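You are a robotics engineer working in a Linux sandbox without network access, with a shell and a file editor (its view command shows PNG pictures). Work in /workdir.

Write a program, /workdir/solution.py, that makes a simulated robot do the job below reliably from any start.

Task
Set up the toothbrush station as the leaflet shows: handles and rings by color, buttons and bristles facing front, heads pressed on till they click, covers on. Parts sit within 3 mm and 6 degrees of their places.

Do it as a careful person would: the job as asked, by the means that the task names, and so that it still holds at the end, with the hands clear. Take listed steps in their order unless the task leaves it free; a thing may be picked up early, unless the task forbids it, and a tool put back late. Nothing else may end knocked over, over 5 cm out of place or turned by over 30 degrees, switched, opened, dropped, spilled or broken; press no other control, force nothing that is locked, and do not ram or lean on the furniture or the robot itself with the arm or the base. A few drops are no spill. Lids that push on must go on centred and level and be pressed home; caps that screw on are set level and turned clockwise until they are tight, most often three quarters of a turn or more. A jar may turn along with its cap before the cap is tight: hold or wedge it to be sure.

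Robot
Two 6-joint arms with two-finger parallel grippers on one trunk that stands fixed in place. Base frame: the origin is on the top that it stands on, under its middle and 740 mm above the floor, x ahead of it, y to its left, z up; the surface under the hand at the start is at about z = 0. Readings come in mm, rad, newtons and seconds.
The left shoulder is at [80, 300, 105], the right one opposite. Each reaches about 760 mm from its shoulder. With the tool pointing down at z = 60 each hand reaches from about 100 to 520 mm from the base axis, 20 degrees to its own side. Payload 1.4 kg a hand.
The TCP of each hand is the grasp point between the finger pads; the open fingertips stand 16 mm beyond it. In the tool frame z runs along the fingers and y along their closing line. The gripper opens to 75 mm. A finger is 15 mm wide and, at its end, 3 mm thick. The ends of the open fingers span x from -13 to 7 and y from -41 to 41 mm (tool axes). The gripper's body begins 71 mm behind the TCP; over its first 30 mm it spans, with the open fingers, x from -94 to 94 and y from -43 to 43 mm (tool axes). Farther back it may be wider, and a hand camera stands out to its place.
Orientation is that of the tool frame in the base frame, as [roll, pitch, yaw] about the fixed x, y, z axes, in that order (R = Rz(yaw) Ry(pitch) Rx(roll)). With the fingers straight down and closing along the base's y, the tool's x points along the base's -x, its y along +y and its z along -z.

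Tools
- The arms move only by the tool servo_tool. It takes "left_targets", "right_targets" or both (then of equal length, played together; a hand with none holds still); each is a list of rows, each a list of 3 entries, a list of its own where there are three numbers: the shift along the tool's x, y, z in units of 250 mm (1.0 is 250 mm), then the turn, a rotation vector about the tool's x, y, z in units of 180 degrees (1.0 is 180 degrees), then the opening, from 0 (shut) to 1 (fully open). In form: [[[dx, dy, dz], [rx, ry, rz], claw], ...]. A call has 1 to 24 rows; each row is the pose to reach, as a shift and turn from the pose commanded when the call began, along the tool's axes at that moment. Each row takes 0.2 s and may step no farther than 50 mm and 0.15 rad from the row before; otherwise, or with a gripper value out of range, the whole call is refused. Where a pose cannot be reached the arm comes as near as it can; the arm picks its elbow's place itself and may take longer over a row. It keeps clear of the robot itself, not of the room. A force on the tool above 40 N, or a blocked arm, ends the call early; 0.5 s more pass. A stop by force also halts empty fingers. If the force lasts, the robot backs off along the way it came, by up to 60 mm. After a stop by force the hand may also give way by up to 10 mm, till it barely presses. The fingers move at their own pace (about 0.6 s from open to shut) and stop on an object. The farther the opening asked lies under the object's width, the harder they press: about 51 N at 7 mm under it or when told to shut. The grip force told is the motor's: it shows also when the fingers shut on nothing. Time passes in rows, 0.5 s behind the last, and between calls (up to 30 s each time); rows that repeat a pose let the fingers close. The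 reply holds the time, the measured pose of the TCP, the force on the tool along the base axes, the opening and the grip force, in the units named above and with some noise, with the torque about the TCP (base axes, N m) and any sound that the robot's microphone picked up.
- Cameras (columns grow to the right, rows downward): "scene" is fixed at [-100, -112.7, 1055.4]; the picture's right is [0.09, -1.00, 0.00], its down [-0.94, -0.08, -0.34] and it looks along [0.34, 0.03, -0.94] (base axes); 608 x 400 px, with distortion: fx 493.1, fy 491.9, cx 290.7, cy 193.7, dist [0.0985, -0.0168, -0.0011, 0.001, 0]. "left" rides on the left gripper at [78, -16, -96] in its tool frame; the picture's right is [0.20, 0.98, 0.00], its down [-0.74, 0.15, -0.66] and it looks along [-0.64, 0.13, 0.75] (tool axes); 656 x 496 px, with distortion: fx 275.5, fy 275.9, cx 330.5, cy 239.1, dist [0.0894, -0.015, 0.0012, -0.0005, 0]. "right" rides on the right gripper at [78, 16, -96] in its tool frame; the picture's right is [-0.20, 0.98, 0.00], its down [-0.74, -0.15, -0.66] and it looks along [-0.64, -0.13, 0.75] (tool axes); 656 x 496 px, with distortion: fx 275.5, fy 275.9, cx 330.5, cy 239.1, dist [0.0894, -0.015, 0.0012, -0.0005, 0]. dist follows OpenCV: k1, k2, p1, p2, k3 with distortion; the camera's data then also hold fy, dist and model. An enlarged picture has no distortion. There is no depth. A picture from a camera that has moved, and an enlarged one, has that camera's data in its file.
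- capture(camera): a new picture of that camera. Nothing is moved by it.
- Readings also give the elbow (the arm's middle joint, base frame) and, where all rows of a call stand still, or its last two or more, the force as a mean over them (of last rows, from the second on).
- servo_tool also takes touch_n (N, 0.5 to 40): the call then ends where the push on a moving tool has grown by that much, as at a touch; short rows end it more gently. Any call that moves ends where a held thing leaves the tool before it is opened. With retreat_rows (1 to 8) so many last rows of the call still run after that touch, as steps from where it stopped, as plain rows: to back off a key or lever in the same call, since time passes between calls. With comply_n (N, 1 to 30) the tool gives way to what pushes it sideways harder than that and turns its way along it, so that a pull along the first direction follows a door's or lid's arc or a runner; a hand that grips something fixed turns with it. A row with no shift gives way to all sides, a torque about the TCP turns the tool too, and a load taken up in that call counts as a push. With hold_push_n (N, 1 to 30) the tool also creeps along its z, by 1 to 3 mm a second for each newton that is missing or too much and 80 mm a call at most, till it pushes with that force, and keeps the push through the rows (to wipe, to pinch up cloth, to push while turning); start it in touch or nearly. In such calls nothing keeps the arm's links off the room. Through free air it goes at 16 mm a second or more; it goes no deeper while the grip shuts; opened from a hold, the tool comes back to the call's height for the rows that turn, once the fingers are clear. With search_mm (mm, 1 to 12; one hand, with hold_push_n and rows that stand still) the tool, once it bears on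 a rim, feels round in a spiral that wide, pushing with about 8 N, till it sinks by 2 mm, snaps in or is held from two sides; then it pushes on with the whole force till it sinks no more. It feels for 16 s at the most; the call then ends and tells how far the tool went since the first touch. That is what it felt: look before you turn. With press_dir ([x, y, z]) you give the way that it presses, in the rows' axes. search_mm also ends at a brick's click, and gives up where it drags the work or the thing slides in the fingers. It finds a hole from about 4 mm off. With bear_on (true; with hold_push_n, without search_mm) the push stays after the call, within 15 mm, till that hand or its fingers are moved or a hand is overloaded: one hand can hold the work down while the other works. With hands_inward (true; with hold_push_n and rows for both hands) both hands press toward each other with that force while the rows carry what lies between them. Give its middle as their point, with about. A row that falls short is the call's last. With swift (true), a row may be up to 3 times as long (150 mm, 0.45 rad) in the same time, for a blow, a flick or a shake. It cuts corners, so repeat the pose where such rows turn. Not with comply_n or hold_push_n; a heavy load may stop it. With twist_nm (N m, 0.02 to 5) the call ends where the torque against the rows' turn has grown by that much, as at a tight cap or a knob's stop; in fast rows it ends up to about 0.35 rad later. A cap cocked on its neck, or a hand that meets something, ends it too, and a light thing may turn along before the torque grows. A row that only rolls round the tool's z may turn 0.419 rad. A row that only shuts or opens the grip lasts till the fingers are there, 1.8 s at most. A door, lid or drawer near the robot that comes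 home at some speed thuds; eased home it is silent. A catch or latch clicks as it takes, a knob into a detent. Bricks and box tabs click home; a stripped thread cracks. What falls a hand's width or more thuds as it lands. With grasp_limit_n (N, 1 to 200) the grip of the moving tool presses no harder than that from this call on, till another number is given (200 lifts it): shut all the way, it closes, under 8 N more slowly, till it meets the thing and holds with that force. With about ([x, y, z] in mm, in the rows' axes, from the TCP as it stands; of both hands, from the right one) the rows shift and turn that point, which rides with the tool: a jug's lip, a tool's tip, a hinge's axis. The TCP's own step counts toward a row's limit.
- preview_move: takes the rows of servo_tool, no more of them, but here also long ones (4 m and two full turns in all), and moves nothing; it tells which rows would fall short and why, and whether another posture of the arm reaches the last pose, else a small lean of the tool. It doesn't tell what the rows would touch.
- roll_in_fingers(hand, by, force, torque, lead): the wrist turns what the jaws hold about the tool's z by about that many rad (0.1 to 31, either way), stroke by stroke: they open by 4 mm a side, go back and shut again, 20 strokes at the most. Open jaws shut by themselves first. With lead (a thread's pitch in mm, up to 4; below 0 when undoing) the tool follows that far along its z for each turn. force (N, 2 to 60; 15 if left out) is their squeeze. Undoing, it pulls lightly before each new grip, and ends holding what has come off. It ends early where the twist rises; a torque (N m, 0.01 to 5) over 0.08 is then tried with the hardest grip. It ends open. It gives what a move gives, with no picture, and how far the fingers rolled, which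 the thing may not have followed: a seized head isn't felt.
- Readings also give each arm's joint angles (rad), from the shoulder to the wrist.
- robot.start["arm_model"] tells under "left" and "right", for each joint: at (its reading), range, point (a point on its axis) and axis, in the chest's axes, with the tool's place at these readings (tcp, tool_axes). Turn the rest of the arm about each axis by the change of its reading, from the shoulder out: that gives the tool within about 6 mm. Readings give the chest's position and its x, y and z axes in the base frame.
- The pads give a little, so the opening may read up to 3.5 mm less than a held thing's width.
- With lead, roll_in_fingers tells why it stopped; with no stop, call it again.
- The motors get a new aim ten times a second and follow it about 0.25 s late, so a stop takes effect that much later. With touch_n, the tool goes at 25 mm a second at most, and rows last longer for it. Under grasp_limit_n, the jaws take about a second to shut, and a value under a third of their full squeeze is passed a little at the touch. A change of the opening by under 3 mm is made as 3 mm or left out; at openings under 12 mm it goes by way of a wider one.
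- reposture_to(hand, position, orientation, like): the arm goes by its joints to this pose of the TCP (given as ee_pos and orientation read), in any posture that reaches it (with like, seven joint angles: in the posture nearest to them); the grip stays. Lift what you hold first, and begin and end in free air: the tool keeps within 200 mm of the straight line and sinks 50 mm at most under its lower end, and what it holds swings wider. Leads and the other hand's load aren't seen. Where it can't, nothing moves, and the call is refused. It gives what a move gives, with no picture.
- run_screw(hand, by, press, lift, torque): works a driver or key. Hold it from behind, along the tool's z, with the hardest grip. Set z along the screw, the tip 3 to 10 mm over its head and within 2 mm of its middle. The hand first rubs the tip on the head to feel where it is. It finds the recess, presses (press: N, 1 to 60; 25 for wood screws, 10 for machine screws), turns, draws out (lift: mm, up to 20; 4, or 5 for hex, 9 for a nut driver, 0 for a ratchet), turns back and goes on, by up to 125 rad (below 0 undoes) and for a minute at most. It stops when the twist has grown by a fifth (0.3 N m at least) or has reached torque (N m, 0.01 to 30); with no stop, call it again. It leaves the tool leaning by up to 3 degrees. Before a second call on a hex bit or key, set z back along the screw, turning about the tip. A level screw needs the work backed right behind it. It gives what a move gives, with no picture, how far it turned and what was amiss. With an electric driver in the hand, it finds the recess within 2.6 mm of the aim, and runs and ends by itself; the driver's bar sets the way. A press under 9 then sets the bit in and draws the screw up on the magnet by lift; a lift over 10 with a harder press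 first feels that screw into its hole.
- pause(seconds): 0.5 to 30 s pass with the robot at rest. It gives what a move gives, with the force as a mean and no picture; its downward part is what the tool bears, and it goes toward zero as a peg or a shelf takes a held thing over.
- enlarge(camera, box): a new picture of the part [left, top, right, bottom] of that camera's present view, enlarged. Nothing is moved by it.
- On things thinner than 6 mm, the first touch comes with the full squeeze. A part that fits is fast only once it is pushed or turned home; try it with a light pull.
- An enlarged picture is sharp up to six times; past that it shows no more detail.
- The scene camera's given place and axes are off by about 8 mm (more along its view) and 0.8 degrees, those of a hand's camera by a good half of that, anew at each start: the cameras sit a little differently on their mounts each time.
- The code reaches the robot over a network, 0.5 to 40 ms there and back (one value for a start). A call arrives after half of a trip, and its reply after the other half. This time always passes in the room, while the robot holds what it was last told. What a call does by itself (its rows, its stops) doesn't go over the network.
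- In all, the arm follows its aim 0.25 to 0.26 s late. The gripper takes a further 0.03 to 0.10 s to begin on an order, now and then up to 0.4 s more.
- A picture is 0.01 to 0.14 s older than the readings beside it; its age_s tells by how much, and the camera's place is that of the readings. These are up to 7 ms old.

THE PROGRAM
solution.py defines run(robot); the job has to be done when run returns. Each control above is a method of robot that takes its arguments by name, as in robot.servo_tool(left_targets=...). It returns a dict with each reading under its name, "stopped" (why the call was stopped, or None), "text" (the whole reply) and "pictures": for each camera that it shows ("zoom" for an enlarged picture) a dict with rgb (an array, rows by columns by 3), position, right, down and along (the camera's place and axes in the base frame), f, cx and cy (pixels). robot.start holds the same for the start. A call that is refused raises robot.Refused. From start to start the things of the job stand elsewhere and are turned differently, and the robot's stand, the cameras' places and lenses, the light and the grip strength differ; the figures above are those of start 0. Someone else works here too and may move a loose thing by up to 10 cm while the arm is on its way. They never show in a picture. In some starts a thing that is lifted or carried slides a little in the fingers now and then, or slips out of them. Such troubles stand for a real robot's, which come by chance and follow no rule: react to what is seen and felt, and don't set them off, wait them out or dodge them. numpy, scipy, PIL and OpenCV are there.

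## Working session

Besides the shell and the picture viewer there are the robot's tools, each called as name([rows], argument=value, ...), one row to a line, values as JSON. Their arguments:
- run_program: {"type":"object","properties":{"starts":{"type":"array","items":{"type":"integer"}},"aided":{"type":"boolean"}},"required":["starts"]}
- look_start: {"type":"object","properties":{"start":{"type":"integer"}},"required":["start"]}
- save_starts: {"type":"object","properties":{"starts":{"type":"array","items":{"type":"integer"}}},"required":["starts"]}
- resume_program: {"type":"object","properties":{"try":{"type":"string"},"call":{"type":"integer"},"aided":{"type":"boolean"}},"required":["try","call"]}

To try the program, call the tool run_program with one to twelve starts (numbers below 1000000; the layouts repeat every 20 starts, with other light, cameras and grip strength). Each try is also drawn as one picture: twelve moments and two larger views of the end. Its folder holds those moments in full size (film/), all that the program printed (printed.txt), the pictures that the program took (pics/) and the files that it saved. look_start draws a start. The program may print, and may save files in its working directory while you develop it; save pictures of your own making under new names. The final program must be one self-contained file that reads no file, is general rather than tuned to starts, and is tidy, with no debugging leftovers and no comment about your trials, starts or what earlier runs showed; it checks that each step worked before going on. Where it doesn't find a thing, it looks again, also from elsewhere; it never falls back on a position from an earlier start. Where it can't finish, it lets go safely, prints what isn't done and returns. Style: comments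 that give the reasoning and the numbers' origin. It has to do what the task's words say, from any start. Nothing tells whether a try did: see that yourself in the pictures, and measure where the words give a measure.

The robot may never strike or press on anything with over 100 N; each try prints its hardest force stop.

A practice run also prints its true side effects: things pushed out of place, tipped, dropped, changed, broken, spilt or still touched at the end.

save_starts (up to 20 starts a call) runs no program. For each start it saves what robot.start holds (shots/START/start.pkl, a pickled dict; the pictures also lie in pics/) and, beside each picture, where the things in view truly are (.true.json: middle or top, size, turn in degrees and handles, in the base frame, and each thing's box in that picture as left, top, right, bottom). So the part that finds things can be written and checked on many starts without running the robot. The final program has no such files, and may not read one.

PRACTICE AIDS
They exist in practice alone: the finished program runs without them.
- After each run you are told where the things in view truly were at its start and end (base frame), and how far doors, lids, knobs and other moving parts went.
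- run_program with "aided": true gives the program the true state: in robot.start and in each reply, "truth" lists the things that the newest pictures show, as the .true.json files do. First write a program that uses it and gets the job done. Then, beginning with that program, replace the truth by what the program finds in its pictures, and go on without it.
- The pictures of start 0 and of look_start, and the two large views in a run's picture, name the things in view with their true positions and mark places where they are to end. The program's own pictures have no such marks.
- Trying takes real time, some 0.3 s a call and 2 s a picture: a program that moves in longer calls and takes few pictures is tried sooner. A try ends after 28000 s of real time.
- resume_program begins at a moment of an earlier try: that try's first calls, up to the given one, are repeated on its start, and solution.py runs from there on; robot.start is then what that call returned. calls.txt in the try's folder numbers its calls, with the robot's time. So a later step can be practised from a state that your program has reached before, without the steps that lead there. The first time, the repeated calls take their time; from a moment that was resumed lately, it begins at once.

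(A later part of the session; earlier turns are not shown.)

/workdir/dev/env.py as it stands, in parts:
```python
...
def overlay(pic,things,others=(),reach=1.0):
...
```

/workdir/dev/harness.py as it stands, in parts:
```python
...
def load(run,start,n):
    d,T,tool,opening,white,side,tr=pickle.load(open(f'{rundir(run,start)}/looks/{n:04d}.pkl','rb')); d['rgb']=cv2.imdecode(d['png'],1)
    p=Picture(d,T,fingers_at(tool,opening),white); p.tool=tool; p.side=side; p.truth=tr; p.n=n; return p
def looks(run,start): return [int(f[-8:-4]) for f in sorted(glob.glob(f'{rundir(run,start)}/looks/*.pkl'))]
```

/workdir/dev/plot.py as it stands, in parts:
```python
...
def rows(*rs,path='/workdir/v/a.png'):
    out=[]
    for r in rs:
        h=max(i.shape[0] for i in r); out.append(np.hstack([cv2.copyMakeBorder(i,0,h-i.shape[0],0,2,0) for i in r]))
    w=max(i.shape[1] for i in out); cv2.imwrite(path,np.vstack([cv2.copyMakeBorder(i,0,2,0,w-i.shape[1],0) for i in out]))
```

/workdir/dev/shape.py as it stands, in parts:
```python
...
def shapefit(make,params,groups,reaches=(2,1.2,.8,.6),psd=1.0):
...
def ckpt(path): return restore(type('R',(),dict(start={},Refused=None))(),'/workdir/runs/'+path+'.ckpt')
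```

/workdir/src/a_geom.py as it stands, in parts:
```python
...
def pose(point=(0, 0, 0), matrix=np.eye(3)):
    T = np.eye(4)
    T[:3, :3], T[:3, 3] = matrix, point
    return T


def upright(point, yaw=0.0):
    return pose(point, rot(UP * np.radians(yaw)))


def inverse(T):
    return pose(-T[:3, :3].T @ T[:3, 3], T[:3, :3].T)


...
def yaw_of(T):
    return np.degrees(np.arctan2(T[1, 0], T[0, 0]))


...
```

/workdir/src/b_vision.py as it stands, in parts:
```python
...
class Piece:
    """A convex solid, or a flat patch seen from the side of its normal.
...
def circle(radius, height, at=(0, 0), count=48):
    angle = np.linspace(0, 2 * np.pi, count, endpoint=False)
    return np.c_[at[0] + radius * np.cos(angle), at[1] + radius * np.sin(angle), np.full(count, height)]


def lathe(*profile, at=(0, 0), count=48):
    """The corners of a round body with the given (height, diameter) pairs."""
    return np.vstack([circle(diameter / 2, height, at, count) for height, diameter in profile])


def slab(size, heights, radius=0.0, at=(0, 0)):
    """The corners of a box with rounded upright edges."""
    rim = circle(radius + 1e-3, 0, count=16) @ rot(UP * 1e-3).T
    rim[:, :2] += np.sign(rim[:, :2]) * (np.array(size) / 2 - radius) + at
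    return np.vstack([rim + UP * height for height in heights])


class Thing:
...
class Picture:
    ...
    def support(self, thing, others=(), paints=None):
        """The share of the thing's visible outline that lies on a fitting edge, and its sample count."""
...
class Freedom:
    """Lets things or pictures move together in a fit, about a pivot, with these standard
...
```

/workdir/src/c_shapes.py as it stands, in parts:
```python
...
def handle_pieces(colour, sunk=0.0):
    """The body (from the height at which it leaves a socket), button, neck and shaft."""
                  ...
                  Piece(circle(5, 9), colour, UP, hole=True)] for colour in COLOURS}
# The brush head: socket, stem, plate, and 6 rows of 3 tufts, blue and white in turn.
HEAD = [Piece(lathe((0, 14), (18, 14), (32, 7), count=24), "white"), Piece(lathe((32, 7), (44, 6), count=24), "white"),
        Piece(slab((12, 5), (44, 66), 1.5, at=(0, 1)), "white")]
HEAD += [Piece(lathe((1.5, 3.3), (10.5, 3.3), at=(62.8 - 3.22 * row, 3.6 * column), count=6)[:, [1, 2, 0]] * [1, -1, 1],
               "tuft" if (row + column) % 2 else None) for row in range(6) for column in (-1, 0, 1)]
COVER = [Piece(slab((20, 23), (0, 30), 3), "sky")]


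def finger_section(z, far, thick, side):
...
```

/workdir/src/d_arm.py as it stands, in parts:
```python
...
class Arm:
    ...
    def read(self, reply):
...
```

View /workdir/v/a.png

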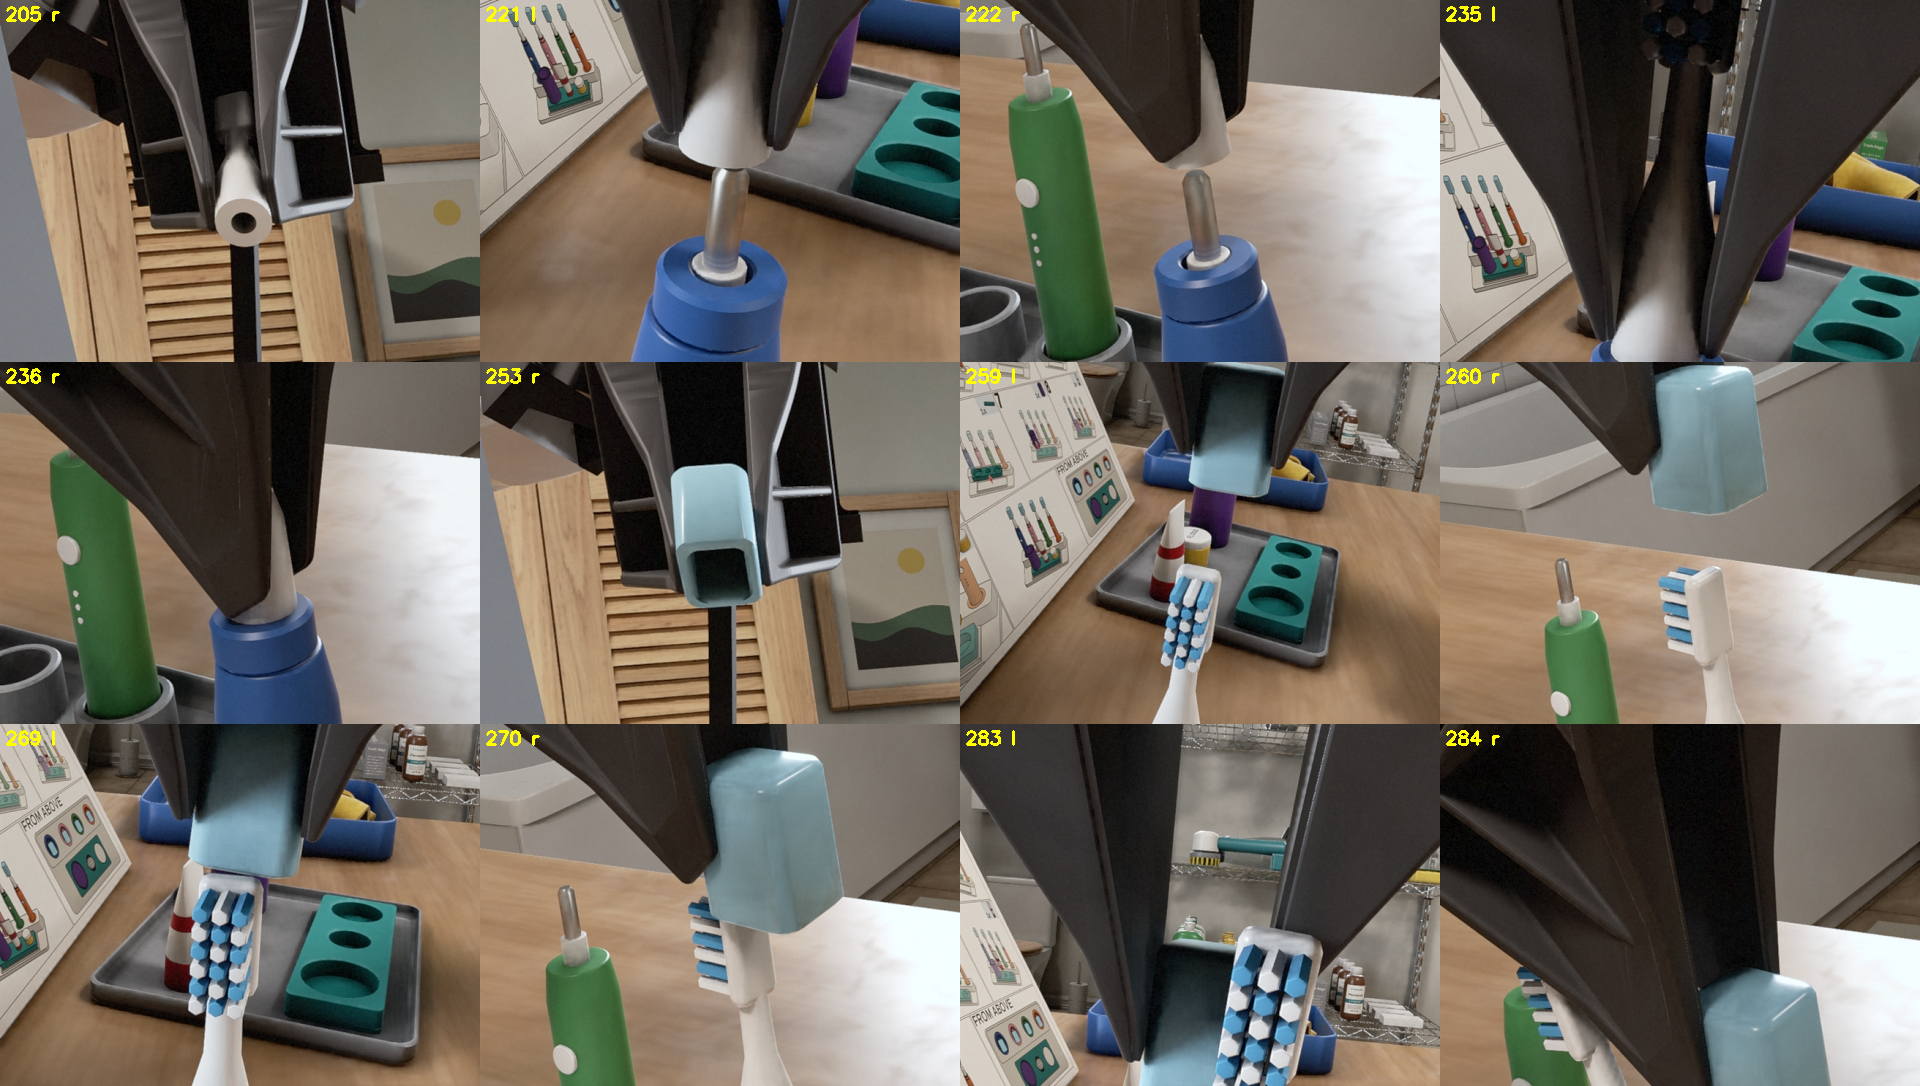

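```bash
cd /workdir
cat > dev/t.py <<'E'
exec(open('/workdir/dev/env.py').read())
from plot import *
for n in looks(19,0):
    t=[(x['centre'],x['yaw']) for x in load(19,0,n).truth if 'cover' in x['name'] and abs(x['centre'][1]-160)<8]
    if t: print(n,t,end='; ')
print()
b=ckpt('019_start0/head'); H=b.things['blue handle'].pose
@maker
def head(P):
    L=[(lathe((0,P.d),(P.h1,P.d),(P.h2,P.d2),count=24),'white'),(lathe((P.h2,P.d2),(P.h3,P.d3),count=24),'white'),
       (np.vstack([slab((P.w,P.t),(P.h3+P.c,P.top-P.c),P.c,at=(0,P.y)),slab((P.w-2*P.c,P.t-2*P.c),(P.h3,P.top),0.1,at=(0,P.y))]),'white')]
    L+=[(lathe((P.t/2-P.y,P.td),(P.out,P.td),at=(P.r0-P.rp*row,P.cp*col+P.cx),count=6)[:,[1,2,0]]*[1,-1,1],'tuft' if (row+col)%2 else None) for row in range(6) for col in (-1,0,1)]
    return L
P=dict(d=14,h1=18,h2=32,d2=7,h3=44,d3=6,w=12,t=5,c=1,top=66,y=1,td=3.3,out=10.5,r0=62.8,rp=3.22,cp=3.6,cx=0)
G=[]
for ns,T in (((193,),upright([353.9,161.8,1.1],-90)),((195,),upright([352.9,160.6,2.1],-90)),((240,),b.things['head 2'].pose),((259,260),b.things['head 2'].pose),((264,265),b.things['head 2'].pose)):
    pics=[load(19,0,n) for n in ns]; th=Thing(head(P),T)
    fit([(pics[0],th)],[Freedom(th,3,(1,1,5))],(6,4,2.5,1.5,.8))
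    for p in pics[1:]: fit([(p,th)],[Freedom(p,4,1,th.pose[:3,3]+50*UP)],(6,4,2.5,1.5,.8))
    G.append(dict(pics=pics,pose=th.pose,sd=(5,3)))
P=shapefit(head,P,G,reaches=(1,.8,.6),psd=.7)
for g in G: print(g['pose'][:3,3],yaw_of(g['pose']),[p.support(g['thing']) for p in g['pics']])
u=lambda p,t:overlay(p,t,reach=.6)[::-1,::-1]
rows([u(G[i]['pics'][k],[G[i]['thing']]) for i,k in ((1,0),(3,1),(4,0))])
E
time python dev/t.py
```

```text
157 [([225.0, 160.0, 19.0], -90.0)]; 159 [([225.0, 160.0, 19.0], -90.0)]; 161 [([225.0, 160.0, 19.0], -90.0)]; 165 [([225.0, 160.0, 19.0], -90.0)]; 167 [([225.0, 160.0, 19.0], -90.0)]; 170 [([225.0, 160.0, 19.0], -90.0)]; 171 [([225.0, 160.0, 19.0], -90.0)]; 175 [([225.0, 160.0, 19.0], -90.0)]; 176 [([225.0, 160.0, 19.0], -90.0)]; 180 [([225.0, 160.0, 19.0], -90.0)]; 181 [([225.0, 160.0, 19.0], -90.0)]; 191 [([225.0, 160.0, 19.0], -90.0)]; 193 [([225.0, 160.0, 19.0], -90.0)]; 195 [([225.0, 160.0, 19.0], -90.0)]; 201 [([225.0, 161.0, 19.0], -90.0)]; 205 [([225.0, 161.0, 19.0], -90.0)]; 209 [([225.0, 161.0, 19.0], -90.0)]; 211 [([225.0, 161.0, 19.0], -90.0)]; 212 [([225.0, 161.0, 19.0], -90.0)]; 216 [([225.0, 161.0, 19.0], -90.0)]; 217 [([225.0, 161.0, 19.0], -90.0)]; 221 [([225.0, 161.0, 19.0], -90.0)]; 222 [([225.0, 161.0, 19.0], -90.0)]; 235 [([225.0, 161.0, 19.0], -90.0)]; 236 [([225.0, 161.0, 19.0], -90.0)]; 240 [([225.0, 161.0, 19.0], -90.0)]; 242 [([225.0, 161.0, 19.0], -90.0)]; 244 [([242.0, 160.0, 19.0], -89.0)]; 250 [([240.0, 161.0, 55.0], -90.0)]; 
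d=14.11±0.08  h1=18.39±0.19  h2=31.21±0.24  d2=7.27±0.06  h3=43.84±0.23  d3=6.20±0.06  w=11.35±0.07  t=4.35±0.13  c=1.44±0.10  top=66.38±0.26  y=0.47±0.08  td=3.06±0.03  out=10.84±0.09  r0=62.94±0.25  rp=3.25±0.01  cp=3.22±0.02  cx=-0.10±0.04
[354.64 161.88   0.27] -89.12359476427558 [(0.867600679397583, 395)]
[352.94 160.71   2.04] -86.74031684682964 [(0.8480003376550312, 395)]
[316.21 -59.58 131.91] 176.3239020493643 [(0.9068137407302856, 364)]
[316.72 -64.09 129.58] 175.8689286703654 [(0.9119606018066406, 294), (0.9003831148147583, 261)]
[315.9  -63.79 130.56] 176.0259579605099 [(0.9131050908339143, 377), (0.700045108795166, 296)]
real	0m17.564s
user	0m18.587s
sys	0m0.379s
```

```bash
cd /workdir; cp v/a.png v/b.png; python - <<'E'
p='/workdir/src/c_shapes.py'; s=open(p).read()
a=s.index("# The brush head:"); b=s.index("COVER = [")
s=s[:a]+'''# The brush head: socket, stem, plate, and 6 rows of 3 tufts, blue and white in turn.
HEAD = [Piece(lathe((0, 14.1), (18.3, 14.1), (31.2, 7.2), count=24), "white"),
        Piece(lathe((31.2, 7.2), (43.8, 6.2), count=24), "white"),
        Piece(np.vstack([slab((11.4, 4.4), (45.2, 64.9), 1.4, (0, 0.5)), slab((8.5, 1.5), (43.8, 66.3), 0.1, (0, 0.5))]),
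              "white")]
HEAD += [Piece(lathe((1.7, 3.06), (10.8, 3.06), at=(62.9 - 3.25 * row, 3.22 * column), count=6)[:, [1, 2, 0]] * [1, -1, 1],
               "tuft" if (row + column) % 2 else None) for row in range(6) for column in (-1, 0, 1)]
'''+s[b:]
open(p,'w').write(s)
E
cat > dev/t.py <<'E'
exec(open('/workdir/dev/env.py').read())
from plot import *
b=ckpt('019_start0/head'); r=ckpt('019_start0/ring'); H=b.things['blue handle'].pose
@maker
def ring(P):
    return [(lathe((0,P.d-2*P.c0),(P.c0,P.d),(P.h-P.c,P.d),(P.h,P.d-2*P.c)),'blue'),(circle(P.hd/2,P.h),'blue',UP,True)]
P=dict(d=21.5,h=9,c=1,c0=.5,hd=11); G=[]
for ns,h in (((170,171),54),((175,176),28.7),((180,181),29.4),((216,217),0),((221,222),0)):
    pics=[load(19,0,n) for n in ns]; hd=Thing(handle_pieces('blue',26),r.things['blue handle'].pose); th=Thing(ring(P),hd.pose@pose([0,-7*(h>50),112.7+h]))
    fit([(p,t) for p in pics for t in (th,hd)],[Freedom(th,2,1),Freedom(hd,3,.5),Freedom(pics[1],2,.5,th.pose[:3,3])],(6,4,2.5,1.5,.8))
    G.append(dict(pics=pics,pose=th.pose,fixed=[hd],sd=(3,2)))
G.append(dict(pics=[load(19,0,161)],pose=upright([292,221.2,2.4]),sd=(2,.7)))
P=shapefit(ring,P,G,reaches=(1.2,.8,.6),psd=1)
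for g in G[:-1]: print((inverse(g['fixed'][0].pose)@g['pose'])[:3,3],[p.support(g['thing'],g['fixed']) for p in g['pics']])
u=lambda p,t:overlay(p,t,reach=.6)[::-1,::-1]
R1=[u(G[i]['pics'][k],[G[i]['thing']]+G[i].get('fixed',[])) for i,k in ((1,1),(4,0),(5,0))]
@maker
def cover(P):
    return [(np.vstack([slab((P.w,P.l),(0,P.h-P.c),P.r),slab((P.w-2*P.c*.3,P.l-2*P.c*.3),(P.h-P.c*.3,),P.r-.3*P.c),slab((P.w-2*P.c,P.l-2*P.c),(P.h,),P.r-P.c+.5)]),'sky')]
P=dict(w=20,l=23,h=30,r=3,c=2); G=[]
for ns,h in (((259,260),48),((264,265),28)):
    pics=[load(19,0,n) for n in ns]; hd=Thing(HEAD,b.things['head 2'].pose)
    fit([(pics[0],hd)],[Freedom(hd,3,(1,1,5))],(6,4,2.5,1.5,.8)); fit([(pics[1],hd)],[Freedom(pics[1],4,1,hd.pose[:3,3]+50*UP)],(6,4,2.5,1.5,.8))
    th=Thing(cover(P),hd.pose@pose([0,5,38+h]))
    fit([(p,th) for p in pics],[Freedom(th,6,3)],(9,6,4,2.5,1.5,.8),[hd])
    G.append(dict(pics=pics,pose=th.pose,fixed=[hd],sd=(3,3)))
G.append(dict(pics=[load(19,0,242)],pose=upright([240.9,160.2,.7],-89),sd=(2,.7)))
P=shapefit(cover,P,G,reaches=(1.5,1,.8,.6),psd=1.5)
for g in G[:-1]: print((inverse(g['fixed'][0].pose)@g['pose'])[:3,3],[p.support(g['thing'],g['fixed']) for p in g['pics']])
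rows(R1,[u(G[i]['pics'][k],[G[i]['thing']]+G[i].get('fixed',[])) for i,k in ((0,1),(1,0),(2,0))])
E
time python dev/t.py
```

```text
d=21.50±0.06  h=8.87±0.07  c=0.75±0.06  c0=0.97±0.10  hd=10.39±0.07
[  0.52  -7.62 166.43] [(0.9833333333333333, 120), (0.6195705533027649, 116)]
[ -1.89  -1.04 141.21] [(0.9710144927536232, 138), (0.6591707468032837, 117)]
[ -0.04   0.35 141.88] [(0.9854014598540146, 137), (0.6233064532279968, 118)]
[  0.42  -0.52 112.56] [(0.7900856867717583, 116), (0.8709677457809448, 93)]
[  0.59  -0.38 112.55] [(0.9017652197501722, 124), (0.9176470637321472, 85)]
w=20.03±0.17  l=23.03±0.36  h=29.96±0.15  r=4.61±0.30  c=2.54±0.30
[ 3.61 10.63 87.8 ] [(1.0, 43), (0.7397686243057251, 107)]
[ 1.45 11.68 66.54] [(0.9782608695652174, 46), (0.7556409239768982, 125)]
real	0m18.932s
user	0m22.927s
sys	0m0.158s
```

```bash
cd /workdir; ls; wc -l src/*.py dev/*.py
```

```text
dev
pics
runs
shots
solution.py
src
start0
v
   137 src/a_geom.py
   302 src/b_vision.py
    73 src/c_shapes.py
   193 src/d_arm.py
   120 src/e_space.py
    77 src/f_calibrate.py
   141 src/g_bench.py
   138 src/h_station.py
   117 src/i_moves.py
    70 dev/cal1.py
    27 dev/cal2.py
     5 dev/dry.py
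    43 dev/env.py
    87 dev/exp_parts.py
    57 dev/harness.py
    33 dev/kin.py
    56 dev/lib0.py
    18 dev/lib1.py
    17 dev/mont.py
    24 dev/plot.py
     9 dev/res.py
    15 dev/selfc.py
    46 dev/shape.py
    10 dev/show.py
    30 dev/t.py
    19 dev/t2.py
    31 dev/vis0.py
  1895 total
```

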